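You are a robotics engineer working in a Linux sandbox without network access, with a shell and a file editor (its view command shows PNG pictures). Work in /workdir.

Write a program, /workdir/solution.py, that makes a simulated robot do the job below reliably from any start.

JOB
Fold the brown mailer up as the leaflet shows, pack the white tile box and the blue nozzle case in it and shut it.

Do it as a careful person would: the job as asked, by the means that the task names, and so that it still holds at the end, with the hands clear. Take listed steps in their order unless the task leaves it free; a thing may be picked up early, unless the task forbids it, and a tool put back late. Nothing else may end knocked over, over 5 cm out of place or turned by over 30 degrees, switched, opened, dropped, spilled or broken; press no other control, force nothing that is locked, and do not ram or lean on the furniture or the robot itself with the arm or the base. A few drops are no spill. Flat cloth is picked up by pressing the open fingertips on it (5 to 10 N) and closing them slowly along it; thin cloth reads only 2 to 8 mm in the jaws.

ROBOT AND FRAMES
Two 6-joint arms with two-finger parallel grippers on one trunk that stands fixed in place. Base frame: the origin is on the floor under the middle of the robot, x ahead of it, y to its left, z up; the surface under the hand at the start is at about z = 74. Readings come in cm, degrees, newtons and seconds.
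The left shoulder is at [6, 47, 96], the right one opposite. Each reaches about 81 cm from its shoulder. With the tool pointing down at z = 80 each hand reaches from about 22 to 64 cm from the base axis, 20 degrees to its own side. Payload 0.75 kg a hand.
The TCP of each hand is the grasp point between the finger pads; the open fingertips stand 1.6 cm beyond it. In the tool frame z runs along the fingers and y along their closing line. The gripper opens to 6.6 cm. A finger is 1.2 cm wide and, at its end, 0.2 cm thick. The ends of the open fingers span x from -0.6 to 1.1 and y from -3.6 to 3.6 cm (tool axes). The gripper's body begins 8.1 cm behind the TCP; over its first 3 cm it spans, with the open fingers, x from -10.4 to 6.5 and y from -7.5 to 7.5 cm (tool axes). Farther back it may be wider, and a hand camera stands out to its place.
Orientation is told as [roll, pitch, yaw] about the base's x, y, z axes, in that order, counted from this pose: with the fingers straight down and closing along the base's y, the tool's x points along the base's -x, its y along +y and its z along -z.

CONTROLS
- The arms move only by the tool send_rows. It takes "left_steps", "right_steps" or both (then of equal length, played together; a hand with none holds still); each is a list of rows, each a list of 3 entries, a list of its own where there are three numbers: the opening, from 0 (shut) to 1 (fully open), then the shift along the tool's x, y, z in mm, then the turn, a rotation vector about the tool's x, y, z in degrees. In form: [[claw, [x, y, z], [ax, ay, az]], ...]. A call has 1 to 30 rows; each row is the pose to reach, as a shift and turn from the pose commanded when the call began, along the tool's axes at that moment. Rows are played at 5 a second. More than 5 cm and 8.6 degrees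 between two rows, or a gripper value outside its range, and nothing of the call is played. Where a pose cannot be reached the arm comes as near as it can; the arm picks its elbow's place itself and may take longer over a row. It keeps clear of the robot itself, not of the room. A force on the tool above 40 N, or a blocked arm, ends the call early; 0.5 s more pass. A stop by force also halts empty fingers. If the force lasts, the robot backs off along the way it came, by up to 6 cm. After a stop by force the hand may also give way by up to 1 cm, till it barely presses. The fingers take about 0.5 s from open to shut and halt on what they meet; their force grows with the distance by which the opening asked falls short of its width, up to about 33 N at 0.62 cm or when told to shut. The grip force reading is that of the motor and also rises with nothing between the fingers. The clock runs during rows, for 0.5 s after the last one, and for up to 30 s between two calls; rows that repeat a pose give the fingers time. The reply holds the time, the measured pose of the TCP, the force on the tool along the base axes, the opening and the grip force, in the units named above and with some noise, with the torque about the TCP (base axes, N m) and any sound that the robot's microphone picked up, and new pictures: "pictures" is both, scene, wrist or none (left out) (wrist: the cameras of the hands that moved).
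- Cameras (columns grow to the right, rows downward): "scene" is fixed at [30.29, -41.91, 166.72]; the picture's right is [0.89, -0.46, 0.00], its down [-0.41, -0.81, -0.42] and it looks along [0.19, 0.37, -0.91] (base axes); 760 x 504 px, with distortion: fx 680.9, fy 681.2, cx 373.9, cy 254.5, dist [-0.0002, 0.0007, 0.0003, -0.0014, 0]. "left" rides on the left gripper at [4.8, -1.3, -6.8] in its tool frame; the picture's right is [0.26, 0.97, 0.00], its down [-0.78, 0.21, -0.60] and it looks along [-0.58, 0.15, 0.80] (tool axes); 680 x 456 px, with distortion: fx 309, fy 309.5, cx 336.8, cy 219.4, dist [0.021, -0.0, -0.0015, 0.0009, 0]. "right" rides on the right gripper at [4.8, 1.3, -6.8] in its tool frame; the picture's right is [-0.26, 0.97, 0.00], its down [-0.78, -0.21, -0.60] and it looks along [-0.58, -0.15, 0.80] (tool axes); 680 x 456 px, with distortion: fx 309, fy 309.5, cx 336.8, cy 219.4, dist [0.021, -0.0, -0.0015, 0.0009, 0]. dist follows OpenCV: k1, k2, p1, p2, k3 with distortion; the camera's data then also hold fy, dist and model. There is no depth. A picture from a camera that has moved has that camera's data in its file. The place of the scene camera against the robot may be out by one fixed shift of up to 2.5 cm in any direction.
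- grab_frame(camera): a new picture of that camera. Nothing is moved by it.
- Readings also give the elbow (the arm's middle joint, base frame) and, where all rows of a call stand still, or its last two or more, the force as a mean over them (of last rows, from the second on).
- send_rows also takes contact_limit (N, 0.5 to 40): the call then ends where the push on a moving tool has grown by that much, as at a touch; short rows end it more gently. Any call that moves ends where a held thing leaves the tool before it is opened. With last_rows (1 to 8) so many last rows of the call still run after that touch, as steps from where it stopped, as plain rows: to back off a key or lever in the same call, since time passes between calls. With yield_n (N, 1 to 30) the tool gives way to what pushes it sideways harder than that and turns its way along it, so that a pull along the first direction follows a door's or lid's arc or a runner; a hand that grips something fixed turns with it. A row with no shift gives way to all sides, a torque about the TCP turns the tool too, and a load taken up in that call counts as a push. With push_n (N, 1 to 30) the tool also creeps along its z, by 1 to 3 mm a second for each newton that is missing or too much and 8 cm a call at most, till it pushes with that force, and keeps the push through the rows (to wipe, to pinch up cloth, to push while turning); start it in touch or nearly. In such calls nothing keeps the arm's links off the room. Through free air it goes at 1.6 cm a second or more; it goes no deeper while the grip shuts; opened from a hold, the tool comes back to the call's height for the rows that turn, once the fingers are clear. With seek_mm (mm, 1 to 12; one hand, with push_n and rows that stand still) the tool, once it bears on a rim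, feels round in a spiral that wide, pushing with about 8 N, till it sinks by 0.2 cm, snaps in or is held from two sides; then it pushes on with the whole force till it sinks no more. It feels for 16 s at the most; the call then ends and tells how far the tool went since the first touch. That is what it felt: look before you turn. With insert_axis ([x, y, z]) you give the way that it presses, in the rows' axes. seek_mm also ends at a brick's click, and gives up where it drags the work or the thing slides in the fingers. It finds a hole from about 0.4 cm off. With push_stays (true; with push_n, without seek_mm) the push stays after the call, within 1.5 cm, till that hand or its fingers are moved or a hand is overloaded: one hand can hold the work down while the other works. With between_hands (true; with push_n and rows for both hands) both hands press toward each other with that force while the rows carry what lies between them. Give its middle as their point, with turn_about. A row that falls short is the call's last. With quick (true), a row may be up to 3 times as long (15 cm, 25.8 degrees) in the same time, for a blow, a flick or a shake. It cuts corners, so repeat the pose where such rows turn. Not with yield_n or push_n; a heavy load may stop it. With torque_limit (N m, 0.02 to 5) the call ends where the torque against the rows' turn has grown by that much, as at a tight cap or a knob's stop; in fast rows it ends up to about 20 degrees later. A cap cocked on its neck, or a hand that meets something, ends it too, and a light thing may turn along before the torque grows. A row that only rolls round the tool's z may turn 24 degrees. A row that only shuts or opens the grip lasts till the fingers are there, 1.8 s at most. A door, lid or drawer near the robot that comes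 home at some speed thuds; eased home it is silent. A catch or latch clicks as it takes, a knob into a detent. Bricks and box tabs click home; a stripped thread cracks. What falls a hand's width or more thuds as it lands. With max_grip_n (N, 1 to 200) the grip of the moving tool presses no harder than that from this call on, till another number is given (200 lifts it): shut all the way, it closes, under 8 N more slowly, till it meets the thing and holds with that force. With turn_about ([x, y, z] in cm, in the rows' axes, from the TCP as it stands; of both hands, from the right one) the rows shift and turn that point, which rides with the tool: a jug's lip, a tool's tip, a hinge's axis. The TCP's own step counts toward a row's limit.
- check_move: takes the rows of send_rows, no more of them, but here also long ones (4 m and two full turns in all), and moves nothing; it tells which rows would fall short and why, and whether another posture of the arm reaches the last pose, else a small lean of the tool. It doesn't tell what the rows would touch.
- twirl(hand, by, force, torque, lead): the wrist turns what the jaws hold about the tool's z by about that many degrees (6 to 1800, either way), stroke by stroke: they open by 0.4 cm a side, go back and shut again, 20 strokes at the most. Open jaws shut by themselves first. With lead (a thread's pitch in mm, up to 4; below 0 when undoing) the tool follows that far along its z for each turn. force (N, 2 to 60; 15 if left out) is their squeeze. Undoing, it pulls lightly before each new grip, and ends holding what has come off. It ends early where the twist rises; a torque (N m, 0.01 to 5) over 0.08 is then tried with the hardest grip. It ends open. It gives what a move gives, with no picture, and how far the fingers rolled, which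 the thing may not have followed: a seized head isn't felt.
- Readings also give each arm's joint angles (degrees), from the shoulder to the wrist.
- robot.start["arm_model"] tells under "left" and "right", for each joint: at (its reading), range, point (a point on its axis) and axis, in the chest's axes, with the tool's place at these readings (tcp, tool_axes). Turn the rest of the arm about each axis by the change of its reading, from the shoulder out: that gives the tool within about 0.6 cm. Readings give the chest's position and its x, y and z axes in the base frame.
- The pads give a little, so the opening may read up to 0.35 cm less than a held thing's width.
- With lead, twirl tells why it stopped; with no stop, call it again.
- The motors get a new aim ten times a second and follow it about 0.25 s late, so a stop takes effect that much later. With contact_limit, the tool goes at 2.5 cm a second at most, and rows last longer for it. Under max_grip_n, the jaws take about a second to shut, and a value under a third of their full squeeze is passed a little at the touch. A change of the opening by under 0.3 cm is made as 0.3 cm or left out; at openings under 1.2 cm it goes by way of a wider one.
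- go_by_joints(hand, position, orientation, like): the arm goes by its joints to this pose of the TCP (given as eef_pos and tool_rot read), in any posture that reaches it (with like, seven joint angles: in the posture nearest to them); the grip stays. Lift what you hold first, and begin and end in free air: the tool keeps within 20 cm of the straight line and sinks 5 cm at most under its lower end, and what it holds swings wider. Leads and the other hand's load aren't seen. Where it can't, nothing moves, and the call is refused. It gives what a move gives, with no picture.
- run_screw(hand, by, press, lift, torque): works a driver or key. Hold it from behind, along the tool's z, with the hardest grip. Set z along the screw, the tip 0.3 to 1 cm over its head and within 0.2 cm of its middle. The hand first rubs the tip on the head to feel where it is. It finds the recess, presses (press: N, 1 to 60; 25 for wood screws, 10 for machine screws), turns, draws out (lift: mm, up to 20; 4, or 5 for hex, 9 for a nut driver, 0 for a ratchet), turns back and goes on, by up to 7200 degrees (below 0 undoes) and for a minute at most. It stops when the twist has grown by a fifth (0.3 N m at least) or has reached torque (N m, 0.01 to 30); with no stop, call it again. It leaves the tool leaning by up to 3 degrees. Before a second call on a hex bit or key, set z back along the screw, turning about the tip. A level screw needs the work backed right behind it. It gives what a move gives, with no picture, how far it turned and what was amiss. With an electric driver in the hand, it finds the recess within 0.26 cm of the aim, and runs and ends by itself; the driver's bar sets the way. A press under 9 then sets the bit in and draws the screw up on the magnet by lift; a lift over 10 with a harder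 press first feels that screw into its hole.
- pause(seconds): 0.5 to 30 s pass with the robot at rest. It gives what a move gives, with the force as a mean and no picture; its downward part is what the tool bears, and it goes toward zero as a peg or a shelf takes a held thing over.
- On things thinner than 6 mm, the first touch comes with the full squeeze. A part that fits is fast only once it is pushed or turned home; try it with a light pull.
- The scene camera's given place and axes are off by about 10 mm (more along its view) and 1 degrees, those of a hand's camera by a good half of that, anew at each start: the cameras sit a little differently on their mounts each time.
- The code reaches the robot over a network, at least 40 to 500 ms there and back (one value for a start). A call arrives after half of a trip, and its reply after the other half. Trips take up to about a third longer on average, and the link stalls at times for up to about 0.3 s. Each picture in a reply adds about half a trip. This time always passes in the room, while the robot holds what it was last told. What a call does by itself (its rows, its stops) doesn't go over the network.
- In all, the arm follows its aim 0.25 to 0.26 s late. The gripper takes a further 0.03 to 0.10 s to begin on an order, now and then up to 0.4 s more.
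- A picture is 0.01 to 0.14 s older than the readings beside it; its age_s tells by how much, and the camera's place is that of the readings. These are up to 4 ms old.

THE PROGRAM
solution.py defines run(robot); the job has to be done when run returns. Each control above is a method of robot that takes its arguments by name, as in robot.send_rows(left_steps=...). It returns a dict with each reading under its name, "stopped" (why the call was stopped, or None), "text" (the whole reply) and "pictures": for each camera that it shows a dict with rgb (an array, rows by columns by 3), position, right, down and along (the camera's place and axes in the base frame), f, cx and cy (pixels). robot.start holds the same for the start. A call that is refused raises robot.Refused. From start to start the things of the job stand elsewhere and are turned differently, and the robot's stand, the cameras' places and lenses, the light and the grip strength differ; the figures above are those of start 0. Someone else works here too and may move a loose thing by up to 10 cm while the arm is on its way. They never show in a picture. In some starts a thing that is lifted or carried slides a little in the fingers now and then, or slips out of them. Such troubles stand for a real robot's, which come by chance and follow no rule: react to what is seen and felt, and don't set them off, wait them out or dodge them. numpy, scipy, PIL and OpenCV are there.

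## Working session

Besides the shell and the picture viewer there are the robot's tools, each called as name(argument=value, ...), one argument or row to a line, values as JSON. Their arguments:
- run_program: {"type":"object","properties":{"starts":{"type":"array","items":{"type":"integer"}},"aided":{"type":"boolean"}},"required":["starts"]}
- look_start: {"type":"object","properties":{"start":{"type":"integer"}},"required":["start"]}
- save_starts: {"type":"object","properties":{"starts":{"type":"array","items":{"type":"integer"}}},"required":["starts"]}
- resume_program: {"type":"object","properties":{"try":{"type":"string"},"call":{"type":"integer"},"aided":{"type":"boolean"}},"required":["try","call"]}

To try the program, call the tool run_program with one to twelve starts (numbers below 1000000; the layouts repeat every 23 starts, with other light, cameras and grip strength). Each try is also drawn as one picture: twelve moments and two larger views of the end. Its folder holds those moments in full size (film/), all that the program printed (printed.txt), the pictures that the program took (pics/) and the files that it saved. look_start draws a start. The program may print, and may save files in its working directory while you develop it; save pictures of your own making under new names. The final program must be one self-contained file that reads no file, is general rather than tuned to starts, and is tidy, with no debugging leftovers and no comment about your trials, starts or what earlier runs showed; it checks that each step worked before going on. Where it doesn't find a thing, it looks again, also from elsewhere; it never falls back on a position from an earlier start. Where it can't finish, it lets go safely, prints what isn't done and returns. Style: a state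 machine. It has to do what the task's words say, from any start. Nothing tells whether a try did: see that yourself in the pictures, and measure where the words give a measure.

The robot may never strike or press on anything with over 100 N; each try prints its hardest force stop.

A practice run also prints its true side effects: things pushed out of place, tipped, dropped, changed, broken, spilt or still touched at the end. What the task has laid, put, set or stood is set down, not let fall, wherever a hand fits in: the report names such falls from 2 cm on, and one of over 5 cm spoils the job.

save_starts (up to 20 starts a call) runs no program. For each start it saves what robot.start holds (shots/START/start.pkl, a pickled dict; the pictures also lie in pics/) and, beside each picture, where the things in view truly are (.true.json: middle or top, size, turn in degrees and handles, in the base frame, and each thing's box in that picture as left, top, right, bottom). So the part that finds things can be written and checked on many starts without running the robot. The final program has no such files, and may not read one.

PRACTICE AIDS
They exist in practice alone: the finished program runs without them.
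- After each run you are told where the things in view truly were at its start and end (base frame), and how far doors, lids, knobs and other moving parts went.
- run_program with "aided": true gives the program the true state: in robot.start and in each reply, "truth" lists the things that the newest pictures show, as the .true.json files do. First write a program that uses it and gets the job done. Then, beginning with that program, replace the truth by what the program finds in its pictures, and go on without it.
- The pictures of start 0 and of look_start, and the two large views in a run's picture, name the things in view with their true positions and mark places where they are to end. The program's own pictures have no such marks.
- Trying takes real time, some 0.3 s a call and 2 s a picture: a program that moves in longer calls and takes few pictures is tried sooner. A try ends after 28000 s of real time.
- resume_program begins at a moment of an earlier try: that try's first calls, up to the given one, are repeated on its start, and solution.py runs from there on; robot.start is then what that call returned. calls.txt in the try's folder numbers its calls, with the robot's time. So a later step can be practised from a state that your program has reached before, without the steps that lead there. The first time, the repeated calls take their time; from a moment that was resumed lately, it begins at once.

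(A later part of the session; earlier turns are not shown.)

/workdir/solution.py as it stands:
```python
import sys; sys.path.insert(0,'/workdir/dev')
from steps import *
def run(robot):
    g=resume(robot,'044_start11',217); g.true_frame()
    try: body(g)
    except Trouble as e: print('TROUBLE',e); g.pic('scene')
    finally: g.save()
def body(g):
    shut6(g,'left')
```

```bash
cd /workdir; cat dev/steps.py
```

```text
from lab import *
def rise(g,h,d):
    k=g.key(h)._replace(force=ZERO); g.go({h:[k,k._replace(p=k.p+d)]},step=2)
def hold(g,h,x,y,R,grip=0,press=17,up=3):
    z=CARD+max(0,-R[2,0]); g.go({h:[Key(vec(x,y,z+up),R,grip)]},step=3.5); g.go({h:[Key(vec(x,y,z+.9),R,grip),Key(vec(x,y,z),R,grip),Key(vec(x,y,z),R,grip,-press*EZ)]},step=1.2)
def braced(g,h,keys,share=.9):
    k=g.key(OTHER[h]); return {h:keys,OTHER[h]:[k._replace(force=vec(*(-share*a.force[:2]),k.force[2])) for a in keys]}
def need(ok,what):
    if not DRY and not ok: raise Trouble(what)
def pry(g,h,R,t0,top,F=7,T=2.5):
    s=SIDE[h]; hinge=vec(-4.64,4.8*s,0); L=6.06; c=min(1.3,L*sin(t0)*1.3)
    d=lambda t: vec(-cos(t),0,sin(t)); f=lambda t: -F*np.interp(t,(15,60),(1,.45))*d(t)+T*min(1,(t-t0)/10)*d(t+90)
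    def at(t,dx=0,dz=0,f=ZERO,grip=1):
        k=finger_key(hinge+L*d(t)+c*R[:,2]+vec(-dx,0,dz),R,grip,-EX,f); k.p[2]=max(k.p[2],finger_key(vec(0,0,dz),R,grip,-EX).p[2]); return k
    down=-2*EZ*(t0<10); dz=-.15*(t0<10)
    g.go({h:[at(t0,.8,2.5),at(t0,.6,.8)]},step=2)
    seq=[at(t0,.55,z) for z in(.4,.1,dz)]+[at(t0,v,dz,down) for v in(.4,.2,0)]+[at(t0,0,dz,down+f(t0)*k) for k in(.25,.5,.75,1,1)]
    ts=t0+np.degrees(np.r_[np.arange(0,1.1,.15),np.arange(1.3,9,.3)]/L); ts=ts[ts<=top]
    g.go(braced(g,h,seq+[at(t,f=f(t),grip=np.interp(t,(50,85),(1,.5))) for t in ts])); g.show('pried',h,A={'front':top}); t=ts[-1]
    if top<80: g.go(braced(g,h,[at(t,f=f(t)*.5),at(t),at(t,.5),at(t,1.2)])); g.show('off',h,A={'front':9}); g.true_frame()
def drag(g,goal):
    R={h:aim(h,0,70,180) for h in SIDE}; at=lambda h,z,f=ZERO: Key(vec(0,11.5*SIDE[h],z),R[h],0,f)
    g.travel({h:[at(h,5)] for h in SIDE}); g.go({h:[at(h,1.2),at(h,CARD),at(h,CARD,-6*EZ)] for h in SIDE},step=1.2); g.show('down',*SIDE)
    W=g.axes.T@rot([0,0,goal[2]]); t=g.axes.T@(vec(*goal[:2],74)-g.origin)
    g.go({h:[Key(W@at(h,CARD).p+t,W@R[h],0,-6*EZ+2*unit(W@at(h,CARD).p+t-at(h,CARD).p))] for h in SIDE},step=.6,dwell=1); g.show('drag',*SIDE)
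    g.go({h:[g.key(h)._replace(force=ZERO),g.key(h)._replace(force=ZERO,p=g.key(h).p+4*EZ)] for h in SIDE},step=2)
    g.origin,g.axes=vec(*goal[:2],74),rot([0,0,goal[2]]); g.true_frame(); g.show('dragged')
def wall_key(h,angle=90,grip=0,press=0,r=3.7,roll=0,y=4.8):
    s=SIDE[h]; Q=rot([0,angle-90,0]); W=rot([-s*roll,0,0]); c=vec(0,8.33*s,0)
    return Key(c+W@(vec(-4.64,y*s,.14)+Q@(r*EZ)-c),W@rot([0,max(angle,83)-90,0])@aim(h,0,70,180),grip,-press*EZ)
def front_up(g,h):
    o=OTHER[h]; s=SIDE[h]; R=rot([0,-10,0])@aim(h,0,70,180)
    g.travel({o:[Key(vec(.8,-.5*s,4),aim(o,0,65,180),0)],h:[Key(vec(-7.5,8*s,5),R,1)]}); hold(g,o,.8,-.5*s,aim(o,0,65,180),up=2); g.show('held',o); g.true_frame()
    for k in range(4):
        t0=max(0,g.A.get('front',0)); pry(g,h,R,t0,85 if t0>4 else 30)
        if t0>4: break
    g.go(braced(g,h,[wall_key(h,86,.3,r=4.2),wall_key(h,88,.2)]),step=.4); g.show('up',h,A={'front':88})
    g.go({h:[wall_key(h,88)]},dwell=3,max_grip_n=25); g.show('pinched',h); need(g.arms[h].width>.1,'pinch'); g.go({h:[wall_key(h,90,press=10)]}); rise(g,o,vec(0,-5*s,7)); g.show('alone',h); g.true_frame()
def wing_key(h,th,lam,ph,grip,force=ZERO,y=8.2,x=13.8):
    Q,t=fold({'back':th,'lid':lam-th,h+' wing':ph})[h+' wing']; s=SIDE[h]
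    return Key(Q@vec(x,s*y,.14)+t,tool(-s*Q[:,1],-Q[:,0]),grip,force)
def wing_grip(g,h,th,lam,ph):
    Q,t=fold({'back':th,'lid':lam-th,h+' wing':ph})[h+' wing']; p=Q.T@(g.at(h)-t); return dict(x=p[0],y=p[1]*SIDE[h])
def follow(g,h,path,marks,limit=4,A=None,brace=True,tries=3):
    push=0
    for u in marks:
        k=path(u); t=unit(path(u+.5).p-path(u-.5).p)
        for _ in range(tries):
            keys=[k._replace(force=k.force+push*t)]; g.go(braced(g,h,keys) if brace else {h:keys},step=.6); behind=g.lag(h)@t
            g.show(f'follow {u} {push:.1f}',h,A=A and A(u)); push=np.clip(push+1.2*behind,-2,limit)
            if behind<.7: break
    return behind<1
def under_wing(g,h):
    o=OTHER[h]; s=SIDE[h]; R=wing_key(h,0,0,42,0).R; low=lambda y,z: finger_key(vec(15,s*y,z),R,.5,-EZ)
    g.travel({h:[low(14.5,5),low(14,.7)]}); g.go({o:[wall_key(o),wall_key(o,roll=10)]},turn=3); g.show('tilt',o,h)
    g.go({h:[low(10.3,.7)]}); g.go({o:[wall_key(o),wall_key(o,press=14)]},turn=3); g.show('under',o,h); g.true_frame()
def back_up(g,h):
    o=OTHER[h]; s=SIDE[h]
    g.go({o:[wall_key(o,100,press=6),wall_key(o,130,press=6)]},dwell=1); g.show('over',o,A={'front':130}); g.go({o:[wall_key(o,90,press=4),wall_key(o,72),wall_key(o,72,.35)]},dwell=1); g.show('back',o,A={'front':69})
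    R=rot([0,-10,0])@aim(o,0,68,180); g.go({o:[wall_key(o,72,.35,r=8),Key(vec(-3,0,8),R,0)]},step=2); g.true_frame(); hold(g,o,-1.8,1.5*s,R,up=4); g.show('held',o); g.true_frame()
    g.go({h:[wing_key(h,3,3,38,.4)]}); g.go({h:[wing_key(h,3,3,38,0)]},dwell=2,max_grip_n=33); g.show('wing',h,A={'back':3,h+' wing':38}); need(g.arms[h].width>.1,'wing')
    at=wing_grip(g,h,1,3,38); print(at); lam=lambda t: np.interp(t,(0,25,45,70,135),(0,24,34,36,42)); ph=lambda t: np.interp(t,(6,45,122),(38,30,26))
    def path(t):
        f=-np.interp(t,(6,30),(0,2.5))*vec(cos(t),0,sin(t))+np.interp(t,(3,15,40,65,135),(0,2,2.5,3.8,3.8))*vec(-sin(t),0,cos(t))
        return wing_key(h,t,lam(t),ph(t),0,f,**at)
    follow(g,h,path,(18,35,50,65,82,99,115,130),A=lambda t:{'back':t,'lid':lam(t)-t,h+' wing':ph(t)}); g.pic('scene')
    g.go(braced(g,h,[wing_key(h,100,38,25,0,-2*EZ,**at),wing_key(h,72,30,25,0,**at),wing_key(h,72,30,25,.4,**at)]),step=1); g.go({h:[wing_key(h,72,30,25,.4,y=14)]},step=2); g.show('let go',h,A={'back':64,'lid':-40,h+' wing':15}); need(g.A['back']>50,'back')
    rise(g,o,7*EZ); g.true_frame()
def grab_wall(g,h):
    a=np.clip(g.A['front'],70,90); g.travel({h:[wall_key(h,a,.5,r=9)]}); g.go({h:[wall_key(h,a,.5),wall_key(h,a,.2)]},step=1.5); g.go({h:[wall_key(h,a)]},dwell=3,max_grip_n=25)
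    g.go({h:[wall_key(h,a,press=4),wall_key(h,press=10)]}); g.show('took',h,A={'front':90}); need(g.arms[h].width>.1,'pinch'); g.true_frame()
def leave_wall(g,o):
    g.go({o:[wall_key(o),wall_key(o,90,.4)]},dwell=2); g.go({o:[wall_key(o,90,.4,r=8.5),wall_key(o,90,.4,r=10,y=12)]},step=2); g.show('left it',o); g.true_frame()
def back_ear(g,h):
    s=SIDE[h]; R=aim(h,0,45,-90); th=g.A['back']; up=max(th+5,80)
    def ear(ph,t,r=3,off=0,N=0):
        p,n=spot({'back':t,h+' back ear':ph},h+' back ear',7.9,(8+r)*s,-.1-off); return Key(p-n*.45-.45*R[:,0],R,0,n*N)
    k=ear(-5,th,off=.7); g.travel({h:[k._replace(p=k.p-4*R[:,2])]}); g.go({h:[k]},step=1.5); g.show('ear0',h)
    g.go({h:[ear(20,up,N=1),ear(50,up,N=1.2),ear(90,up,2.7,N=1.2),ear(130,up-5,3.2,N=1.2)]}); g.show('ear',h,A={h+' back ear':130,'back':up-5})
    k=ear(70,th,off=1.5); g.go({h:[ear(95,th,2.8),k,k._replace(p=k.p-3*R[:,2])]},step=1.5); g.show('ear off',h,A={h+' back ear':65,'back':th}); need(g.A[h+' back ear']>35,'ear')
def front_ear(g,h):
    s=SIDE[h]; R=rot([0,8,0])@aim(h,0,72,-90)
    def ear(ph,off=0,dz=0):
        p,n=spot({'front':90,h+' front ear':ph},h+' front ear',-8.4,11*s,-.1-off); return Key(p-n*.55-.45*R[:,0]+dz*EZ,R,0)
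    g.travel({h:[ear(-5,.8,4.5)]}); g.go({h:[ear(-5,.8)]},step=2); g.show('ear0',h)
    g.go({h:[ear(a) for a in range(10,171,20)]},step=.7); g.show('ear',h,A={h+' front ear':165})
    g.go({h:[ear(150),ear(130),ear(130,0,4.5)]},step=1.5); g.show('ear off',h,A={h+' front ear':81}); need(g.A[h+' front ear']>65,'ear')
def roll(g,h):
    s=SIDE[h]; o=OTHER[h]
    def key(O,P,I,el,grip,a):
        p,n=spot({h+' outer':O,h+' top':P,h+' inner':I},h+' inner',0,s*(15.1+a),-.1); return finger_key(p,aim(h,0,el,-90),grip,vec(0,-s*sin(el),cos(el)))
    R=aim(h,0,45,-90); low=lambda y,z: Key(vec(.45,s*y,z),R,0)
    g.travel({h:[low(23,7)]}); g.go({h:[low(23,.7)]},step=2); g.go({o:[wall_key(o),wall_key(o,roll=8)]},turn=3); g.show('tilt',o,h)
    g.go({h:[low(19.2,.7)]}); g.go({o:[wall_key(o),wall_key(o,87,press=12)]},turn=3); g.show('under',o,h); g.true_frame(); need(sum(g.A.get(h+k,0) for k in(' outer',' top',' inner'))>4,'under')
    for a in((25,15,0,45,0,3.5),(55,18,0,45,0,3),(90,20,5,45,0,2.5),(90,20,5,45,.85,2.5),(90,50,10,50,.9,2.5),(90,85,10,58,.85,2.8),(90,90,40,68,.7,3.5),(90,80,80,75,.4,3.6)):
        g.go({h:[key(*a)],o:[wall_key(o,87 if a[0]<90 else 90,press=12)]},step=.6); g.show(f'roll {a[:3]}',h,A=dict(zip((h+' outer',h+' top',h+' inner'),a),**{h+' back ear':90}))
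    latch(g,h)
def latch(g,h):
    s=SIDE[h]; n=g.clicks; key=lambda el,grip=0: Key(vec(.45,s*(7.6+.3*(el>85)),2.9),aim(h,0,el,-90),grip)
    def to(el,grip=0): g.go({h:[key(el,grip)]},turn=3,dwell=1,max_grip_n=25); g.show(f'el {el}',h)
    to(88)
    for k in range(3):
        if g.clicks>n: break
        if g.arms[h].width<1.15: to(88,.3); to(78,.33); to(78)
        else: to(80); to(72)
        to(84); to(93)
        if DRY: break
    g.go({h:[Key(vec(.45,s*8,2.9),aim(h,0,90,-90),.45)]},dwell=2); rise(g,h,6*EZ); g.show('up',h); g.true_frame(); g.pic('scene'); need(g.A[h+' outer']>80,'latch')
def detent(g,h):
    s=SIDE[h]; o=OTHER[h]; th=g.A['back']; lam=th+g.A['lid']; w=g.A[h+' wing']+5
    g.travel({h:[Key(vec(3,15*s,13),aim(h,0,60,-90),.6),wing_key(h,th,lam,w,.6,y=14,x=14.5)]})
    g.go({h:[wing_key(h,th,lam,w,.6,x=14.5),wing_key(h,th,lam,w,.2,x=14.5)]},step=1.5); g.go({h:[wing_key(h,th,lam,w,0,x=14.5)]},dwell=2,max_grip_n=30); g.show('wing',h)
    at=wing_grip(g,h,th,lam,w); g.go({o:[wall_key(o,press=15)]})
    for a,N in((th+6,1),(70,2),(76,2.5),(82,3),(88,3.5),(92,4),(92,6),(92,8),(92,11)):
        g.go(braced(g,h,[wing_key(h,a,20,w,0,vec(-N,0,-.2*N),**at)]),step=.4,dwell=1); g.show(f'push {a} {N}',h,o,A={'back':a,'lid':20-a})
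        if g.A['back']>88: break
    g.go(braced(g,h,[wing_key(h,90,20,w,0,**at),wing_key(h,88,45,w,0,**at),wing_key(h,88,45,w,.4,**at)])); g.go({h:[wing_key(h,88,45,w,.4,y=14)]},step=2); g.show('pushed',h); g.pic('scene'); g.true_frame(); need(g.A['back']>78,'detent')
def seat(g,h):
    s=SIDE[h]; R=aim(h,0,86,180); k=lambda z,f=ZERO: Key(vec(0,s*7.85,z)-.45*R[:,0],R,0,f)
    g.travel({h:[k(12)]}); g.go({h:[k(7.2)]},step=2); g.settle(h); g.go({h:[k(6.35),k(6.35,-14*EZ)]},dwell=1); g.show('seat',h); rise(g,h,5*EZ); g.show('seated',h)
def away(g,*hands):
    g.travel({h:[Key(vec(0,20*SIDE[h],19),aim(h,0,70,-90),1)] for h in hands})
def pack(g,h,name,y):
    R0=rot([0,-10,0])@tool(-EZ,-EX); k=lambda p,a,z,grip,f=ZERO: Key(p*[1,1,0]+z*EZ-.45*(rot([0,0,a])@R0)[:,0],rot([0,0,a])@R0,grip,f)
    def where():
        t=g.truth().get(name) if not DRY else None; t=t or dict(centre=[42,24*SIDE[h],74.8],yaw=-66)
        p=g.axes.T@(vec(*t['centre'][:2],74)-g.origin); a=t['yaw']-np.degrees(np.arctan2(g.axes[1,0],g.axes[0,0])); return p,(a+90+40*SIDE[h])%180-90-40*SIDE[h]
    p,a=where(); g.travel({h:[k(p,a,14,1)]}); g.go({h:[k(p,a,6,1)]},step=2.5); g.pic(h); p,a=where(); g.go({h:[k(p,a,4,1)]},step=2.5); g.settle(h); p,a=where()
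    g.go({h:[k(p,a,3,1),k(p,a,.4,1)]},step=1); g.go({h:[k(p,a,.4,0)]},dwell=2,max_grip_n=12); g.show('grasp',h); need(g.arms[h].width>3,'grasp')
    q=vec(.4,y,0); g.go({h:[k(p,a,14,0),k(vec(0,16*SIDE[h],0),0,14,0),k(q,0,12,0),k(q,0,8,0)]},step=2.5); g.settle(h); g.show('over',h); g.go({h:[k(q,0,2,0)]},step=1.5); g.go({h:[k(q,0,.65,0)]},step=.5,dwell=1); g.show('down',h)
    w=(g.arms[h].width+.7)/6.6 if not DRY else .8; g.go({h:[k(q,0,.65,w)]},dwell=2); g.go({h:[k(q,0,12,w)]},step=2); away(g,h); g.pic('scene'); g.show('packed',h); print(g.truth().get(name)); g.true_frame()
def bend_wing(g,h):
    B=g.A['back']; lam=B+g.A['lid']; w=g.A.get(h+' wing',0); s=SIDE[h]
    def k(lam,ph,grip=0,back=0):
        Q,t=fold({'back':B,'lid':lam-B,h+' wing':ph})[h+' wing']; R=tool(-Q[:,0]*cos(28)-s*Q[:,1]*sin(28),s*Q[:,1])
        return Key(Q@vec(15.8,s*9.9,.14)+t-.45*R[:,0]-back*R[:,2],R,grip)
    a=k(lam,w,.5,4); g.travel({h:[a._replace(p=a.p+3*EZ+3*s*EY),a]}); g.go({h:[k(lam,w,.5),k(lam,w,.2)]},step=1.5); g.go({h:[k(lam,w)]},dwell=2,max_grip_n=33); g.show('wing held',h); need(g.arms[h].width>.1,'wing')
    g.go({h:[k(np.interp(a,(w,100),(lam,68)),a) for a in(30,50,70,90,105,120)]},dwell=1); g.show('wing bent',h,A={h+' wing':118,'lid':68-B}); g.go({h:[k(62,90),k(54,60),k(54,60,.3)]}); g.go({h:[k(54,60,.3,4.5)]},step=2); g.show('wing left',h,A={h+' wing':58,'lid':54-B})
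def lid_frame(g,L=None):
    return fold({'back':g.A['back'],'lid':g.A['lid'] if L is None else L})['lid']
def fold_wing(g,h):
    s=SIDE[h]; Q,t=lid_frame(g); R=tool(-s*Q[:,1],-Q[:,0])
    def k(y,front,rear): return Key(Q@vec(15.9,s*y,(front+rear)/2)+t-.45*R[:,0],R,(front-rear)/6.6)
    arc=lambda a,rear,r=3.6: k(7.2+r*cos(a),r*sin(a)+.3,rear)
    a=k(14,3.4,-1.2); g.travel({h:[a._replace(p=a.p+4*EZ+2*s*EY),a]}); g.go({h:[k(9.5,3.4,-1.2)]},step=1.5,max_grip_n=20); g.show('behind',h)
    g.go({h:[arc(75,-1.1),arc(95,-1),arc(115,-.5),arc(135,-.1),arc(155,0)]}); g.show('wing 155',h,A={h+' wing':150})
    g.go({h:[k(3.6,.28,.28)]},dwell=2); g.show('wing flat',h,A={h+' wing':175})
    g.go({h:[arc(150,-.5),arc(120,-.9),arc(90,-1),k(12,3.9,-1)]},step=1.2); g.show('wing out',h,A={h+' wing':93}); g.go({h:[k(16,3.9,-1)._replace(p=k(16,3.9,-1).p+4*EZ)]},step=3)
def tuck_key(h,B,L,T,grip=0,force=ZERO,x=22.6,y=5.2):
    Q,t=fold({'back':B,'lid':L,'tuck':T})['tuck']; s=SIDE[h]; R=tool(-s*Q[:,1],Q[:,0])
    return Key(Q@vec(x,s*y,.14)+t-.45*R[:,0],R,grip,force)
def fold_tuck(g,h):
    B,L=g.A['back'],g.A['lid']
    g.travel({h:[tuck_key(h,B,L,0,.5,y=12)]}); g.go({h:[tuck_key(h,B,L,0,.5),tuck_key(h,B,L,0,.2)]},step=1.5); g.go({h:[tuck_key(h,B,L,0)]},dwell=2,max_grip_n=25); g.show('tuck',h); need(g.arms[h].width>.1,'tuck')
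    g.go({h:[tuck_key(h,B,-40,T) for T in(20,40,60,85)]},dwell=1); g.show('tuck 85',h,A={'tuck':85,'lid':-40})
def carry(g,h):
    for L,T,F in((-20,85,2),(0,85,3),(15,80,3),(28,75,2.5),(36,75,2),(42,85,2)):
        g.go({h:[tuck_key(h,90,L,T,0,-F*EZ)]}); g.show(f'carry {L} {T}',h,A={'lid':L,'tuck':T})
    g.true_frame()
def corner(o,L,T,gap=0,F=0,dt=3.3,dl=3.9,tilt=None):
    A={'back':90,'lid':L,'tuck':T}; a=spot(A,'tuck',19.7+dt,0,0)[0]; b=spot(A,'lid',19.7-dl,0,0)[0]; c=b-a
    R=rot([0,-np.degrees(np.arctan2(c[2],c[0])),0])@aim(o,0,85,180); return Key((a+b)/2-.45*R[:,0],R,min(1,(norm(c)+gap)/6.6),-F*EZ)
def shut(g,h):
    o=OTHER[h]; k=corner(o,45,78,1)
    g.travel({o:[k._replace(p=k.p+8*EZ)]}); g.go({o:[k._replace(p=k.p+1.5*EZ)]},step=2); g.settle(o); g.go({o:[k]}); g.go({o:[corner(o,45,80,0,1)]},dwell=2,max_grip_n=20); g.show('on corner',o,h,A={'lid':45,'tuck':80})
    g.go({h:[tuck_key(h,90,45,78),tuck_key(h,90,45,78,.12)]},dwell=1); g.show('opened',o,h); g.go({h:[tuck_key(h,90,45,78,.12,y=10)]},step=1); g.show('let go',o,h); g.true_frame(); g.pic('scene')
    for L,T in((46,92),(48,104),(50,113),(56,113),(63,112)):
        g.go({o:[corner(o,L,T,0,1.5,dl=3.9+.04*(L-45))]},step=.4,turn=3,dwell=1); g.show(f'corner {L} {T}',o,A={'lid':L,'tuck':T})
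    g.true_frame(); R=rot([0,-10,0])@aim(o,0,85,180); press=lambda L,F,a=15.2: finger_key(spot({'back':90,'lid':L},'lid',a,0,0)[0],R,1,EX,-F*EZ)
    g.go({o:[press(63,2)]},step=.4,dwell=1); g.show('open',o)
    for L,F in((72,3),(81,4),(90,5),(91,9)): g.go({o:[press(L,F)]},step=.4,dwell=1); g.show(f'press {L}',o,A={'lid':L,'tuck':90})
    rise(g,o,6*EZ); g.show('lifted',o); away(g,h,o); g.pic('scene'); g.show('end')
def stop_key(h,back=0,up=0,F=0,el=56,y=0):
    R=aim(h,0,el,-90); R=rot(R[:,1]*np.sign(R[1,1])*21)@R
    return Key(vec(4.8+back,y,4+up)-1.0*R[:,0],R,.8,-F*EX)
def guide_key(h,L,T,d=3.8,off=0,F=ZERO,y=0,lean=14,el=35):
    p,n=spot({'back':90,'lid':L,'tuck':T},'tuck',19.7+d,y,-off); R=rot([0,-lean,0])@aim(h,0,el,180)
    return finger_key(p,R,1,-EX,F)
def push_force(L,T,d=3.8,k=.25,rest=45):
    tT=k*min(T-rest,.415*T+7); tL=k*(.415*L+7); N=max(0,tT/d); f=(N*(d+8.95*cos(T))-tL)/(8.95*sin(T)); a=L+T
    return N*vec(-cos(a),0,-sin(a))+f*vec(sin(a),0,-cos(a))
def shut2(g,h):
    o=OTHER[h]
    g.travel({o:[stop_key(o,3,9)]}); g.go({o:[stop_key(o,1.2)]},step=2); g.go({o:[stop_key(o)]},dwell=1); g.show('stop',o,h,A={'lid':45,'tuck':80}); g.true_frame()
    g.go({h:[tuck_key(h,90,44,95,0,2*EX-2*EZ)],o:[stop_key(o,F=1.5)]},dwell=1); g.show('tuck 95',o,h,A={'lid':44,'tuck':90})
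    g.go({h:[tuck_key(h,90,32,55),tuck_key(h,90,32,55,.2)],o:[stop_key(o)]},dwell=1); g.go({h:[tuck_key(h,90,30,52,.2,y=11)]},step=1.5); g.show('let go',o,h,A={'lid':26,'tuck':48}); g.true_frame()
    L,T=g.A['lid'],g.A['tuck']; k=guide_key(h,L,T,off=3.5)
    g.travel({h:[k._replace(p=k.p+9*SIDE[h]*EY+2*EZ),k]}); g.go({h:[guide_key(h,L,T,off=.8)]},step=1.5); g.settle(h); g.show('above',o,h); g.pic('scene')
    for L,T in((34,52),(42,60),(47,72),(49,86),(50,100),(51,112),(54,116),(58,115)):
        F=push_force(L,T); g.go({h:[guide_key(h,L,T,F=F)],o:[stop_key(o,F=.8*F[0])]},step=.4,dwell=1); g.show(f'guide {L} {T}',h,o,A={'lid':L,'tuck':T})
    g.true_frame(); R=g.key(h).R; press=lambda L,F,a: finger_key(spot({'back':90,'lid':L},'lid',10.75+a,0,0)[0],R,g.key(h).grip,EX,-F*EZ)
    k=guide_key(h,58,115,F=F); top=spot({'back':90,'lid':58},'lid',10.75+4.6,0,0)[0]; tip=spot({'back':90,'lid':58,'tuck':115},'tuck',23.5,0,0)[0]
    g.go({h:[finger_key(tip,R,.8,-EX,F)]},step=.4,dwell=2,max_grip_n=8); g.show('narrow',h,o)
    for L,F,a in((62,2,4),(70,3,5.2),(80,4,6.2),(90,5,6.4),(91,10,6.4)): g.go({h:[press(L,F,a)],o:[stop_key(o)]},step=.4,dwell=1); g.show(f'press {L}',h,o,A={'lid':L,'tuck':90})
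    rise(g,h,6*EZ); g.show('lifted',h); g.go({o:[stop_key(o,2),stop_key(o,3,9)]},step=2); away(g,h,o); g.pic('scene'); g.show('end')
def lid_key(h,L,F=0,off=0,a=6.3,y=0):
    R=aim(h,0,50,180); p,n=spot({'back':90,'lid':L},'lid',10.75+a,y,-off); return Key(p-.45*R[:,0]+.35*EZ,R,0,F*n)
def shut3(g,h):
    o=OTHER[h]
    g.travel({o:[stop_key(o,3,9)]}); g.go({o:[stop_key(o,1.2)]},step=2); g.go({o:[stop_key(o)]},dwell=1); g.show('stop',o,h,A={'lid':45,'tuck':80}); g.true_frame()
    for L,T,F in((45,95,(2,0,-2)),(46,104,(2.5,0,-1.5)),(47,112,(3,0,-1.5)),(48,118,(4,0,-1.5)),(53,118,(4,0,-1.5)),(58,116,(3.5,0,-1.5)),(62,113,(2,0,-2))):
        g.go({h:[tuck_key(h,90,L,T,0,vec(*F))],o:[stop_key(o,F=.8*F[0])]},step=.4,turn=4,dwell=1); g.show(f'tuck {L} {T}',o,h,A={'lid':L,'tuck':T})
    g.go({h:[tuck_key(h,90,62,106,0,-2*EZ)],o:[stop_key(o)]},step=.4,turn=4,dwell=1); g.show('rest',o,h,A={'lid':62,'tuck':106}); g.pic('scene')
    g.go({o:[stop_key(o,1.5),stop_key(o,2,8)]},step=2); g.travel({o:[lid_key(o,62,off=3)]}); g.true_frame(); g.go({o:[lid_key(o,62,off=.5),lid_key(o,62,1.5)]},dwell=1); g.show('on lid',o,h)
    k=tuck_key(h,90,62,106,.1); k=k._replace(p=k.p-.3*EX); g.go({h:[k]},dwell=2); g.show('opened',o,h); g.go({h:[k._replace(p=k.p+4*SIDE[h]*EY+.5*EZ)]},step=.7); g.show('out',o,h); g.true_frame()
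    for L,F in((70,2.5),(80,3.5),(90,5),(91,10)): g.go({o:[lid_key(o,L,F)]},step=.4,dwell=1); g.show(f'press {L}',o,A={'lid':L,'tuck':90})
    rise(g,o,6*EZ); g.show('lifted',o); away(g,h,o); g.pic('scene'); g.show('end'); g.call('pause',seconds=10); g.pic('scene'); g.show('later')
def span(o,L,T,d=4.1,w=6.55,F=ZERO,gap=0,y=0,el=68):
    A={'back':90,'lid':L,'tuck':T}; p,n=spot(A,'tuck',19.7+d,y,-gap); c=spot(A,'lid',19.7,y,0)[0]; u=unit(spot(A,'lid',10.75,y,0)[0]-c)
    b=(p-c)@u; q=c+u*(b+np.sqrt(w*w-norm(p-c)**2+b*b)); c=q-p
    R=rot([0,-np.degrees(np.arctan2(c[2],c[0])),0])@aim(o,0,el,180); return Key((p+q)/2-.45*R[:,0]+.15*EZ,R,w/6.6,F)
def shut4(g,h):
    o=OTHER[h]; s=SIDE[h]; g.go({h:[tuck_key(h,90,42,88,0,vec(.7,0,-2))]},dwell=1); g.show('tuck',h,A={'lid':46,'tuck':78}); g.true_frame(); k=span(o,46,78,gap=.7)
    g.travel({o:[k._replace(p=k.p+8*EZ)]}); g.go({o:[k._replace(p=k.p+1.2*EZ)]},step=2); g.settle(o); g.go({o:[k._replace(force=vec(-1,0,-1.5))]},dwell=1); g.show('on lid',o,h)
    for L,T,c,gap in((47,88,5,.4),(48,96,8,0),(48,98,8,-.1)):
        g.go({h:[tuck_key(h,90,L-1,T+c,0,vec(2,0,-.5))],o:[span(o,L,T,gap=gap,F=vec(-1.3,0,-2))]},step=.4,turn=4,dwell=1); g.show(f'both {L} {T}',o,h,A={'lid':L,'tuck':T})
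    g.go({h:[tuck_key(h,90,48,98,.08)],o:[span(o,48,99,F=vec(0,0,-2.5))]},dwell=2); g.show('opened',o,h); g.go({h:[tuck_key(h,90,48,98,.08,y=10)]},step=.8); g.show('let go',o,h); g.true_frame(); g.pic('scene')
    for L,T,w in((48,107,6.4),(49,116,6.1),(54,118,5.8),(59,116,5.6)):
        g.go({o:[span(o,L,T,w=w,F=-2.5*EZ,d=min(4.1,4.1-.08*(L-52)))]},step=.4,turn=3,dwell=1); g.show(f'corner {L} {T}',o,A={'lid':L,'tuck':T})
    for L,T,d,w in((65,110,2.5,5.4),(72,102,1.3,4.4)):
        g.go({o:[span(o,L,T,w=w,F=-3*EZ,d=d,gap=.5)]},step=.4,turn=3,dwell=1); g.show(f'corner {L} {T}',o,A={'lid':L,'tuck':T})
    g.true_frame(); R=g.key(o).R; press=lambda L,F,a: finger_key(spot({'back':90,'lid':L},'lid',10.75+a,0,0)[0]+.15*EZ,R,1,EX,-F*EZ)
    for L,F,a in((73,3,5.2),(81,4,6),(90,5,6.4),(91,10,6.4)): g.go({o:[press(L,F,a)]},step=.4,dwell=1); g.show(f'press {L}',o,A={'lid':L,'tuck':90})
    rise(g,o,6*EZ); g.show('lifted',o); away(g,h,o); g.pic('scene'); g.show('end'); g.call('pause',seconds=10); g.pic('scene'); g.show('later')
def guide2(h,L,T,d=4.6,off=0,F=ZERO,y=.8,lean=12,el=66,grip=1):
    p,n=spot({'back':90,'lid':L,'tuck':T},'tuck',19.7+d,y*SIDE[h],-off); R=rot([0,-lean,0])@aim(h,0,el,180)
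    return finger_key(p+.2*EZ,R,grip,-EX,F)
def shut5(g,h):
    o=OTHER[h]; S=lambda *a,**k: stop_key(o,*a,y=-.6*SIDE[h],**k)
    g.travel({o:[S(3,9)]}); g.go({o:[S(1.2)]},step=2); g.go({o:[S()]},dwell=1); g.show('stop',o,h,A={'lid':45,'tuck':80}); g.true_frame()
    g.go({h:[tuck_key(h,90,42,102,0,2.3*EX-1.5*EZ)],o:[S(F=1.8)]},dwell=1); g.show('tuck 102',o,h,A={'lid':44,'tuck':94})
    g.go({h:[tuck_key(h,90,22,55),tuck_key(h,90,18,52,.25)],o:[S()]},dwell=1); g.go({h:[tuck_key(h,90,16,52,.25,y=11)]},step=1.5); g.show('let go',o,h,A={'lid':12,'tuck':52}); g.true_frame()
    L,T=g.A['lid'],g.A['tuck']; k=guide2(h,L,T,off=2.5)
    g.travel({h:[k._replace(p=k.p+9*SIDE[h]*EY+2*EZ),k]}); L,T=g.A['lid'],g.A['tuck']; g.go({h:[guide2(h,L,T,off=.6)]},step=1.5); g.settle(h); g.show('above',o,h); g.pic('scene')
    for L,T in((22,54),(31,58),(38,63),(43,70),(46,78),(48,88),(49,98),(50,108),(51,116)):
        F=push_force(L,T,d=4.6,rest=48)*[.5,1,.5]; g.go({h:[guide2(h,L,T,F=F,d=4.6-max(0,T-100)*.03)],o:[S(F=.8*F[0])]},step=.4,dwell=1); g.show(f'guide {L} {T}',h,o,A={'lid':L,'tuck':T})
    for L,T,d,w in((55,117,4,.92),(59,116,3.5,.82),(64,112,2.8,.7),(70,108,1.9,.6)):
        g.go({h:[guide2(h,L,T,F=F*(L<62)-2*EZ,d=d,grip=w,lean=8)],o:[S(F=.8*F[0]*(L<62))]},step=.4,dwell=1); g.show(f'down {L} {T}',h,o,A={'lid':L,'tuck':T})
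    g.true_frame(); R=g.key(h).R; press=lambda L,F,a: finger_key(spot({'back':90,'lid':L},'lid',10.75+a,0,0)[0]+.2*EZ,R,.9,EX,-F*EZ)
    for L,F,a in((72,3,4.8),(80,4,5.8),(90,5,6.4),(91,10,6.4)): g.go({h:[press(L,F,a)],o:[S()]},step=.4,dwell=1); g.show(f'press {L}',h,o,A={'lid':L,'tuck':90})
    rise(g,h,6*EZ); g.show('lifted',h); g.go({o:[S(2),S(3,9)]},step=2); away(g,h,o); g.pic('scene'); g.show('end'); g.call('pause',seconds=10); g.pic('scene'); g.show('later')
def shut6(g,h):
    o=OTHER[h]; s=SIDE[h]; S=lambda *a,**k: stop_key(o,*a,y=-.6*s,**k); d=4.2
    g.travel({o:[S(3,9)]}); g.go({o:[S(1.2)]},step=2); g.go({o:[S()]},dwell=1); g.show('stop',o,h,A={'lid':45,'tuck':80}); g.true_frame()
    g.go({h:[tuck_key(h,90,42,102,0,2.3*EX-1.5*EZ)],o:[S(F=1.8)]},dwell=1); g.show('tuck 102',o,h,A={'lid':44,'tuck':94})
    g.go({h:[tuck_key(h,90,22,55),tuck_key(h,90,18,52,.25)],o:[S()]},dwell=1); g.go({h:[tuck_key(h,90,16,52,.25,y=11)]},step=1.5); g.show('let go',o,h,A={'lid':12,'tuck':52}); g.true_frame()
    L,T=g.A['lid'],g.A['tuck']; k=guide2(h,L,T,d,off=2.5)
    g.travel({h:[k._replace(p=k.p+9*s*EY+2*EZ),k]}); L,T=g.A['lid'],g.A['tuck']; g.go({h:[guide2(h,L,T,d,off=.6)]},step=1.5); g.settle(h); g.show('above',o,h)
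    for L,T,lean,w in((22,54,12,1),(31,58,12,1),(38,63,12,1),(43,70,12,1),(46,78,13,1),(48,88,15,1),(49,98,17,1),(50,108,20,.9),(52,113,21,.8),(56,113,21,.8),(60,111,21,.8)):
        F=push_force(L,T,d=d,rest=48)*[.5,1,.7]; g.go({h:[guide2(h,L,T,d,F=F,lean=lean,grip=w)],o:[S(F=.8*F[0])]},step=.4,dwell=1); g.show(f'guide {L} {T}',h,o,A={'lid':L,'tuck':T})
    press=lambda L,F,lean,w,a=4.1: finger_key(spot({'back':90,'lid':L},'lid',10.75+a,.8*s,0)[0]+.2*EZ,rot([0,-lean,0])@aim(h,0,66,180),w,EX,-F*EZ)
    g.go({h:[press(61,3.5,18,.8)]},step=.4,dwell=1); g.show('rear',h,o); g.go({h:[press(62,4,12,1)],o:[S()]},step=.3,turn=3,dwell=1); g.show('opened',h,o,A={'lid':62,'tuck':107})
    g.go({o:[S(2),S(4,6)]},step=1.5)
    for L,F,lean in((66,4.5,0),(75,5,-8),(84,6,-10),(91,8,-10),(92,12,-10)): g.go({h:[press(L,F,lean,1)]},step=.4,turn=4,dwell=1); g.show(f'press {L}',h,o,A={'lid':L,'tuck':90})
    rise(g,h,6*EZ); g.show('lifted',h); away(g,h,o); g.pic('scene'); g.show('end'); g.call('pause',seconds=10); g.pic('scene'); g.show('later')
```

```bash
cd /workdir; cat dev/flat.py dev/cal3.py dev/geo.py; cat runs/036_start11/solution.py; ls runs; cat /tmp/top.py
```

```text
import numpy as np, cv2
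from kin import *
from scipy.optimize import least_squares
from scipy.spatial import cKDTree
def arc(cx,cy,r,a0,a1,n): return [(cx+r*np.cos(a),cy+r*np.sin(a)) for a in np.radians(np.linspace(a0,a1,n))]
HALF=arc(-10.7,0,1.1,0,90,5)+[(-10.7,8.0),(-10.55,8.05),(-10.45,9.7),(-8.9,12.2),(-5.3,12.2),(-4.78,11.9),(-4.78,14.43),(-4.4,14.43),(-4.35,15.1),(-4.05,21.05),(-.85,21.05),(-.85,21.3),(.85,21.3),(.85,21.05),(4.05,21.05),(4.35,15.1),(4.4,14.43),(4.78,14.43),(4.78,11.9),(5.3,12.2),(8.9,12.2),(10.45,9.7),(10.55,8.05),(10.95,7.4),(11.6,9.2),(13,11),(14.9,12.3),(17.2,12.3),(19.1,7.3),(19.7,7.25),(19.7,6.7)]+arc(22.9,4.4,2.3,90,0,5)
def outline(half=HALF,step=.25):
    P=np.array(list(half)+[(x,-y) for x,y in half[::-1]][:-1]); pts=[];ns=[]
    for a,b in zip(P,np.roll(P,-1,0)):
        L=np.linalg.norm(b-a); n=max(1,int(round(L/step))); d=(b-a)/L
        for t in (np.arange(n)+.5)/n: pts.append(a+(b-a)*t); ns.append([-d[1],d[0]])
    return np.array(pts),np.array(ns)
def camR(c): return Rot.from_matrix(np.stack([c['right'],c['down'],c['along']],1)).as_matrix()
def pix(c,D):
    x=D[...,0]/D[...,2]; y=D[...,1]/D[...,2]
    k1,k2,p1,p2,k3=c['dist']; r=x*x+y*y; q=1+k1*r+k2*r*r+k3*r**3
    return np.stack([c['f']*(x*q+2*p1*x*y+p2*(r+2*x*x))+c['cx'], c['fy']*(y*q+p1*(r+2*y*y)+2*p2*x*y)+c['cy']],-1)
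def rays(c,uv):
    K=np.array([[c['f'],0,c['cx']],[0,c['fy'],c['cy']],[0,0,1]])
    n=cv2.undistortPoints(np.asarray(uv,float).reshape(-1,1,2),K,np.array(c['dist'],float)).reshape(-1,2)
    return np.c_[n,np.ones(len(n))]
def edges(rgb):
    f=cv2.GaussianBlur(rgb.astype(np.float32),(0,0),.8); s=f.sum(2)+20
    w=(f[...,0]-f[...,2])/s; lum=f.mean(2)
    tab=(lum>90)&(w<.09)&(w>-.05); w0=np.median(w[tab]); l0=np.median(lum[tab])
    br=(w>w0+.09)&(lum>.4*l0); w1=np.median(w[br]); 
    b=f[...,2]; a=(w-w0)/(w1-w0)
    m=((a>.5)&(lum>.33*l0)).astype(np.uint8); m=cv2.morphologyEx(m,cv2.MORPH_OPEN,np.ones((3,3),np.uint8))
    T=cv2.erode(((a<.3)&(lum>.6*l0)).astype(np.uint8),np.ones((3,3),np.uint8))
    near=cv2.dilate(T,cv2.getStructuringElement(cv2.MORPH_ELLIPSE,(9,9)))>0
    e=(m>0)&(cv2.erode(m,np.array([[0,1,0],[1,1,1],[0,1,0]],np.uint8))==0)&near
    ys,xs=np.nonzero(e); g=cv2.GaussianBlur(a,(0,0),1.); gx=cv2.Sobel(g,cv2.CV_32F,1,0)[ys,xs]; gy=cv2.Sobel(g,cv2.CV_32F,0,1)[ys,xs]
    n=-np.c_[gx,gy]; n/=np.linalg.norm(n,axis=1)[:,None]+1e-9; p=np.c_[xs,ys].astype(np.float32)
    ts=np.linspace(-2.5,3.5,13); Q=(p[:,None]+n[:,None]*ts[None,:,None]).astype(np.float32)
    v=cv2.remap(a.astype(np.float32),Q[...,0],Q[...,1],cv2.INTER_LINEAR); v=np.clip(v/np.maximum(v[:,:1],.6),0,1)
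    t=ts[0]+np.trapezoid(v,ts,axis=1)
    return p+n*t[:,None],n
def fit_cam(c,M,cen,half=HALF,E=None,gates=(60,40,25,15,8,4,2.5,2,2)):
    """true camera pose, given the true blank pose"""
    o,on=outline(half); W=np.c_[o,np.full(len(o),.2)]@M.T+cen; Wn=np.c_[on,np.zeros(len(o))]@M.T
    e,en=E if E is not None else edges(c['rgb']); p=np.array(c['position'],float); R=camR(c)
    for gate in gates:
      for it in range(3):
        D=(W-p)@R; ok=D[:,2]>3; u=pix(c,D[ok]); Tn=np.cross([0,0,1],Wn[ok])
        tt=pix(c,(W[ok]+.05*Tn-p)@R)-u; n=np.c_[-tt[:,1],tt[:,0]]; n/=np.linalg.norm(n,axis=1)[:,None]
        n*=np.sign(((pix(c,(W[ok]+.05*Wn[ok]-p)@R)-u)*n).sum(1))[:,None]
        d,i=cKDTree(np.c_[u,n*gate*1.2]).query(np.c_[e,en*gate*1.2]); k=d<gate*1.2+3
        Wk=W[ok][i[k]]; nk=n[i[k]]; ek=e[k]
        def res(x):
            r=((pix(c,(Wk-p-x[:3])@(rv(x[3:])@R))-ek)*nk).sum(1)
            return np.r_[r,x[:3]*gate*.5,x[3:]*gate*.05]
        s=least_squares(res,np.zeros(6),loss='cauchy',f_scale=gate/3,max_nfev=4); p=p+s.x[:3]; R=rv(s.x[3:])@R
    r=s.fun[:-6]
    Jm=s.jac[:-6]; cov=np.linalg.inv(Jm.T@Jm+1e-6*np.eye(6))
    return p,R,dict(n=int(k.sum()),tot=len(e),med=np.median(np.abs(r)),e=ek,u=pix(c,(W[ok]-p)@R),sd=np.sqrt(np.diag(cov))*2,cov=cov)
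import sys,pickle; sys.path.insert(0,'dev')
from flat import *
np.set_printoptions(precision=2,suppress=True,linewidth=200)
out=pickle.load(open('/tmp/cal.pkl','rb')); C={}
for h in('left','right'):
  O=[o for o in out if o['h']==h and o['inf']['med']<.6 and o['inf']['n']>400]; ch=Chain(O[0]['am'][h]); D=[]
  for o in O:
    q=np.array(o['r'][h+'_joint angles'])[J]; Rt=rpy2R(o['r'][h+'_tool_rot']); pt=np.array(o['r'][h+'_eef_pos']); c=o['c']
    q=ch.ik(pt,Rt,q)[0]
    D.append((q,Rt.T@(c['position']-pt),Rt.T@camR(c),o))
  sh=np.array([6,47*(1 if h=='left' else -1),96])
  def res(x,pr=True):
    r=[]
    for q,mp,mR,o in D:
        p,R=ch.fk(q+x[:6]); p=rv(x[15:18])@(p-sh)+sh+x[12:15]; R=rv(x[15:18])@R
        cp=p+R@(mp+x[6:9]); cR=R@rv(x[9:12])@mR
        r+=[*(cp-o['p']),*(lg(cR@o['R'].T)*.4)]
    return np.r_[r,x*.05*np.r_[[.5]*6,[2]*3,[2]*3,[1]*3,[1]*3]] if pr else np.reshape(r,(-1,6))
  s=least_squares(res,np.zeros(18)); C[h]=s.x; print(h,np.sqrt((res(s.x,False)**2).mean(0)),s.x, np.sqrt(np.diag(np.linalg.inv(s.jac.T@s.jac)))*.07)
o=[o for o in out if o['h']=='scene'][0]; C['scene']=(o['p'],o['R'])
pickle.dump(C,open('dev/cal11.pkl','wb'))
import numpy as np, cv2, pickle
from kin import *
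np.set_printoptions(precision=2,suppress=True,linewidth=170)
def cs(a): return np.cos(np.radians(a)),np.sin(np.radians(a))
def arc(cx,cy,r,a0,a1,n): return [(cx+r*np.cos(a),cy+r*np.sin(a)) for a in np.radians(np.linspace(a0,a1,n))]
def rect(x0,x1,y0,y1): return [(x0,y0),(x1,y0),(x1,y1),(x0,y1)]
def sym(h): return h+[(x,-y) for x,y in h[::-1]]
PAN={'base':(None,None,None,rect(-4.64,4.64,-8.33,8.33)),
 'F':('base',(-4.64,0),(-1,0),sym(arc(-10.7,0,1.1,15,90,4)+[(-10.7,8),(-4.64,8)])),
 'B':('base',(4.64,0),(1,0),rect(4.64,10.75,-8,8)),
 'L':('B',(10.75,0),(1,0),rect(10.75,19.7,-7.2,7.2)),
 'T':('L',(19.7,0),(1,0),sym([(19.7,6.7)]+arc(22.9,4.4,2.3,90,0,5)))}
for n,s in(('l',1),('r',-1)):
    m=lambda P,sx=1:[(sx*x,s*y) for x,y in P]
    ear=[(4.95,8),(10.55,8),(10.45,9.7),(8.9,12.2),(5.3,12.2),(4.95,11.9)]
    PAN[n+'FE']=('F',(0,8*s),(0,s),m(ear,-1)); PAN[n+'BE']=('B',(0,8*s),(0,s),m(ear))
    PAN[n+'W']=('L',(0,7.2*s),(0,s),m([(10.95,7.2),(11.6,9.2),(13,11),(14.9,12.3),(17.2,12.3),(19.1,7.2)]))
    PAN[n+'O']=('base',(0,8.33*s),(0,s),m(rect(-4.78,4.78,8.33,14.43)))
    PAN[n+'P']=(n+'O',(0,14.43*s),(0,s),m(rect(-4.38,4.38,14.43,15.1)))
    PAN[n+'I']=(n+'P',(0,15.1*s),(0,s),m([(-4.35,15.1),(4.35,15.1),(4.05,21.05),(-4.05,21.05)]))
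def frames(A):
    T={}
    for n,(par,pt,d,_) in PAN.items():
        if par is None: T[n]=(np.eye(3),np.zeros(3)); continue
        R,t=T[par]; Q=rod(np.array([d[1],-d[0],0.]),np.radians(A.get(n,0))); p=np.array([*pt,.14]); T[n]=(R@Q,t+R@(p-Q@p))
    return T
def on(A,n,x,y,z=.14): R,t=frames(A)[n]; return R@[x,y,z]+t
DT={}
for n,v in PAN.items():
    im=np.full((700,700),255,np.uint8); cv2.fillPoly(im,[np.round((np.array(v[3])+35)*10).astype(np.int32)],0); DT[n]=cv2.distanceTransform(im,cv2.DIST_L2,5)/10
def blk(x0,x1,y0,y1,b0,b1,d=.6):
    g=[np.linspace(a,b,max(2,int(abs(b-a)/d)+1)) for a,b in((x0,x1),(y0,y1),(-b0,-b1))]; P=np.stack(np.meshgrid(*g,indexing='ij'),-1)
    k=np.ones(P.shape[:3],bool); k[1:-1,1:-1,1:-1]=0; return P[k]
def fing():
    o=[]
    for b in np.arange(0,9.7,.35):
        u=min(b/7,1); o.append(blk(-.1-2.7*u,1+1.3*u,0,.25+2.45*u,b,b+.01,.4))
    return np.vstack(o)
FG=fing()
def parts(g,hand):
    w=3.3*g; cy=-1.3 if hand=='left' else 1.3; f=FG+[0,w,0]; near=FG[:,2]>-1.3
    P={'tip+':f[near],'tip-':f[near]*[1,-1,1],'f+':f[~near],'f-':f[~near]*[1,-1,1],'rail':blk(-3.3,3.3,-7.6,7.6,9.7,12.3),'cam':blk(3.5,6.3,cy-1.4,cy+1.4,7.8,10.5),
       'mount':blk(-10.6,-4,-2.2,2.2,11,15.5),'body':blk(-3.3,3.3,-3.5,3.5,12.3,24,1.)}
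    return P
def cloud(p,R,g,hand): return {k:v@R.T+p for k,v in parts(g,hand).items()}
def clear(p,R,g,hand,A,lim=1.0):
    T=frames(A); out={}
    for k,P in cloud(p,R,g,hand).items():
        if P[:,2].min()<lim and k[:3]!='tip': out[k+'/table']=round(P[:,2].min(),1)
        for n,(Q,t) in T.items():
            if n=='base' or (abs(Q[2,2]-1)<1e-6 and abs(t[2])<1e-6): continue
            U=(P-t)@Q; ij=np.clip(np.round((U[:,:2]+35)*10).astype(int),0,699); d=DT[n][ij[:,1],ij[:,0]]; dz=U[:,2]-.14
            D=np.hypot(d,np.maximum(np.abs(dz)-.14,0)); m=D.min()
            if m<lim:
                z=dz[d==0]
                if len(z) and z.min()<.14 and z.max()>-.14: m=-min(z.max()+.14,.14-z.min())
                out[k+'/'+n]=round(m,1)
    return out
def apart(a,b):
    from scipy.spatial import cKDTree
    P=np.vstack(list(cloud(*a,'left').values())); Q=np.vstack(list(cloud(*b,'right').values())); return round(cKDTree(P).query(Q)[0].min(),1)
def tool(z,x):
    z=unit(z); x=np.array(x,float); x=unit(x-z*(x@z)); return np.stack([x,np.cross(z,x),z],1)
_s=pickle.load(open('/workdir/shots/11/start.pkl','rb')); CH={h:Chain(_s['arm_model'][h]) for h in('left','right')}
def joints(h,p,R,q0=None,c=(32,0,74)):
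    P=np.array(c)+p-1.6*R[:,2]
    if q0 is not None: return CH[h].ik(P,R,q0)
    best=None
    for j4 in(0,70,-70):
        for j7 in(0,110,-110):
            r=CH[h].ik(P,R,[45,30,100,j4,50,j7]); k=r[1]+r[2]+(r[0][4]<0)*.5
            if best is None or k<best[0]-1e-2: best=(k,r)
    return best[1]
def aim(az,el,roll,sy):
    """az: 0 = straight from own side, + = from the lid's side; roll 0 = camera below; + turns the camera toward +X"""
    ca,sa=cs(az); ce,se=cs(el); b=np.array([sa*ce,sy*ca*ce,se]); x0=np.array([sa*se,sy*ca*se,-ce]); t=np.array([ca,-sy*sa,0]); c,s=cs(roll)
    return tool(-b,c*x0+s*t)
def fmt(d): return ' '.join(f'{k}={v}' for k,v in d.items())
def fingerpose(p,R,g,side):
    y=R[:,1]*np.sign(R[:,1]@side); return np.array(p,float)-y*3.3*g-R[:,0]*.45
import sys; sys.path.insert(0,'/workdir/dev')
from steps import *
def run(robot):
    g=LabRig(robot or Fake(pickle.load(open('/workdir/shots/11/start.pkl','rb')))); C=pickle.load(open('/workdir/dev/cal11.pkl','rb'))
    for h in SIDE: g.arms[h].errors=C[h]
    g.origin,g.axes=vec(32,5.1,74),rot([0,0,-4]); g.true_frame()
    try: body(g)
    finally: g.save()
def body(g):
    drag(g,(35.5,0,0)); front_up(g,'right'); back_up(g,'left'); back_ear(g,'left'); front_ear(g,'left'); roll(g,'left')
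    take_wall(g,'left'); back_ear(g,'right'); front_ear(g,'right'); roll(g,'right')
    detent(g,'right')
003_start0
004_start11
004_start6
005_start11
006_start11
007_start11
008_start11
009_start11
010_start11
011_start11
012_start11
013_start11
014_start11
015_start11
016_start11
017_start11
018_start11
019_start11
020_start11
021_start11
022_start11
023_start11
024_start11
025_start11
026_start11
027_start11
028_start11
029_start11
030_start11
031_start11
032_start11
033_start11
034_start11
035_start11
036_start11
037_start11
038_start11
039_start11
040_start11
041_start11
042_start11
043_start11
044_start11
045_start11
046_start11
047_start11
048_start11
049_start11
import sys; sys.path.insert(0,'/workdir/dev')
from lab import *
import flat,json
ims=[]; S=3
for i in range(23):
    st=pickle.load(open(f'shots/{i}/start.pkl','rb')); c=st['pictures']['scene']
    X,Y=np.meshgrid(np.arange(90,10,-1/S),np.arange(60,-60,-1/S),indexing='ij'); P=np.stack([X,Y,74+0*X],-1)
    u=flat.pix(c,(P-c['position'])@flat.camR(c)).astype(np.float32); im=cv2.remap(c['rgb'][...,::-1].copy(),u[...,0],u[...,1],cv2.INTER_LINEAR)
    px=lambda p: np.round(np.c_[(60-p[:,1])*S,(90-p[:,0])*S]).astype(np.int32)
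    for p in PANELS.values(): cv2.polylines(im,[px(np.array(p.outline)+[35.3,0])],True,(0,0,255),1)
    T=json.load(open(f'shots/{i}/pics/000_scene.true.json')); T=T if isinstance(T,list) else T['things']
    o=f'{i} cam {np.round(c["position"])} f{c["f"]:.0f} chest {st["chest position"]}'
    for t in T:
        if t['name'] in('white tile box','blue nozzle case','brown mailer'): cv2.circle(im,tuple(px(np.array([t['centre']]))[0]),3,(0,255,0),-1); o+=f" | {t['name'][:5]} {t['centre'][:2]} {t['yaw']+90*(t['name'][1]=='r'):.0f}"
    builtins.print(o); cv2.putText(im,str(i),(4,20),0,.7,(0,0,255),2); ims.append(im)
ims.append(ims[0]*0); cv2.imwrite('/tmp/a.png',np.vstack([np.hstack(ims[i:i+4]) for i in range(0,24,4)]))
```

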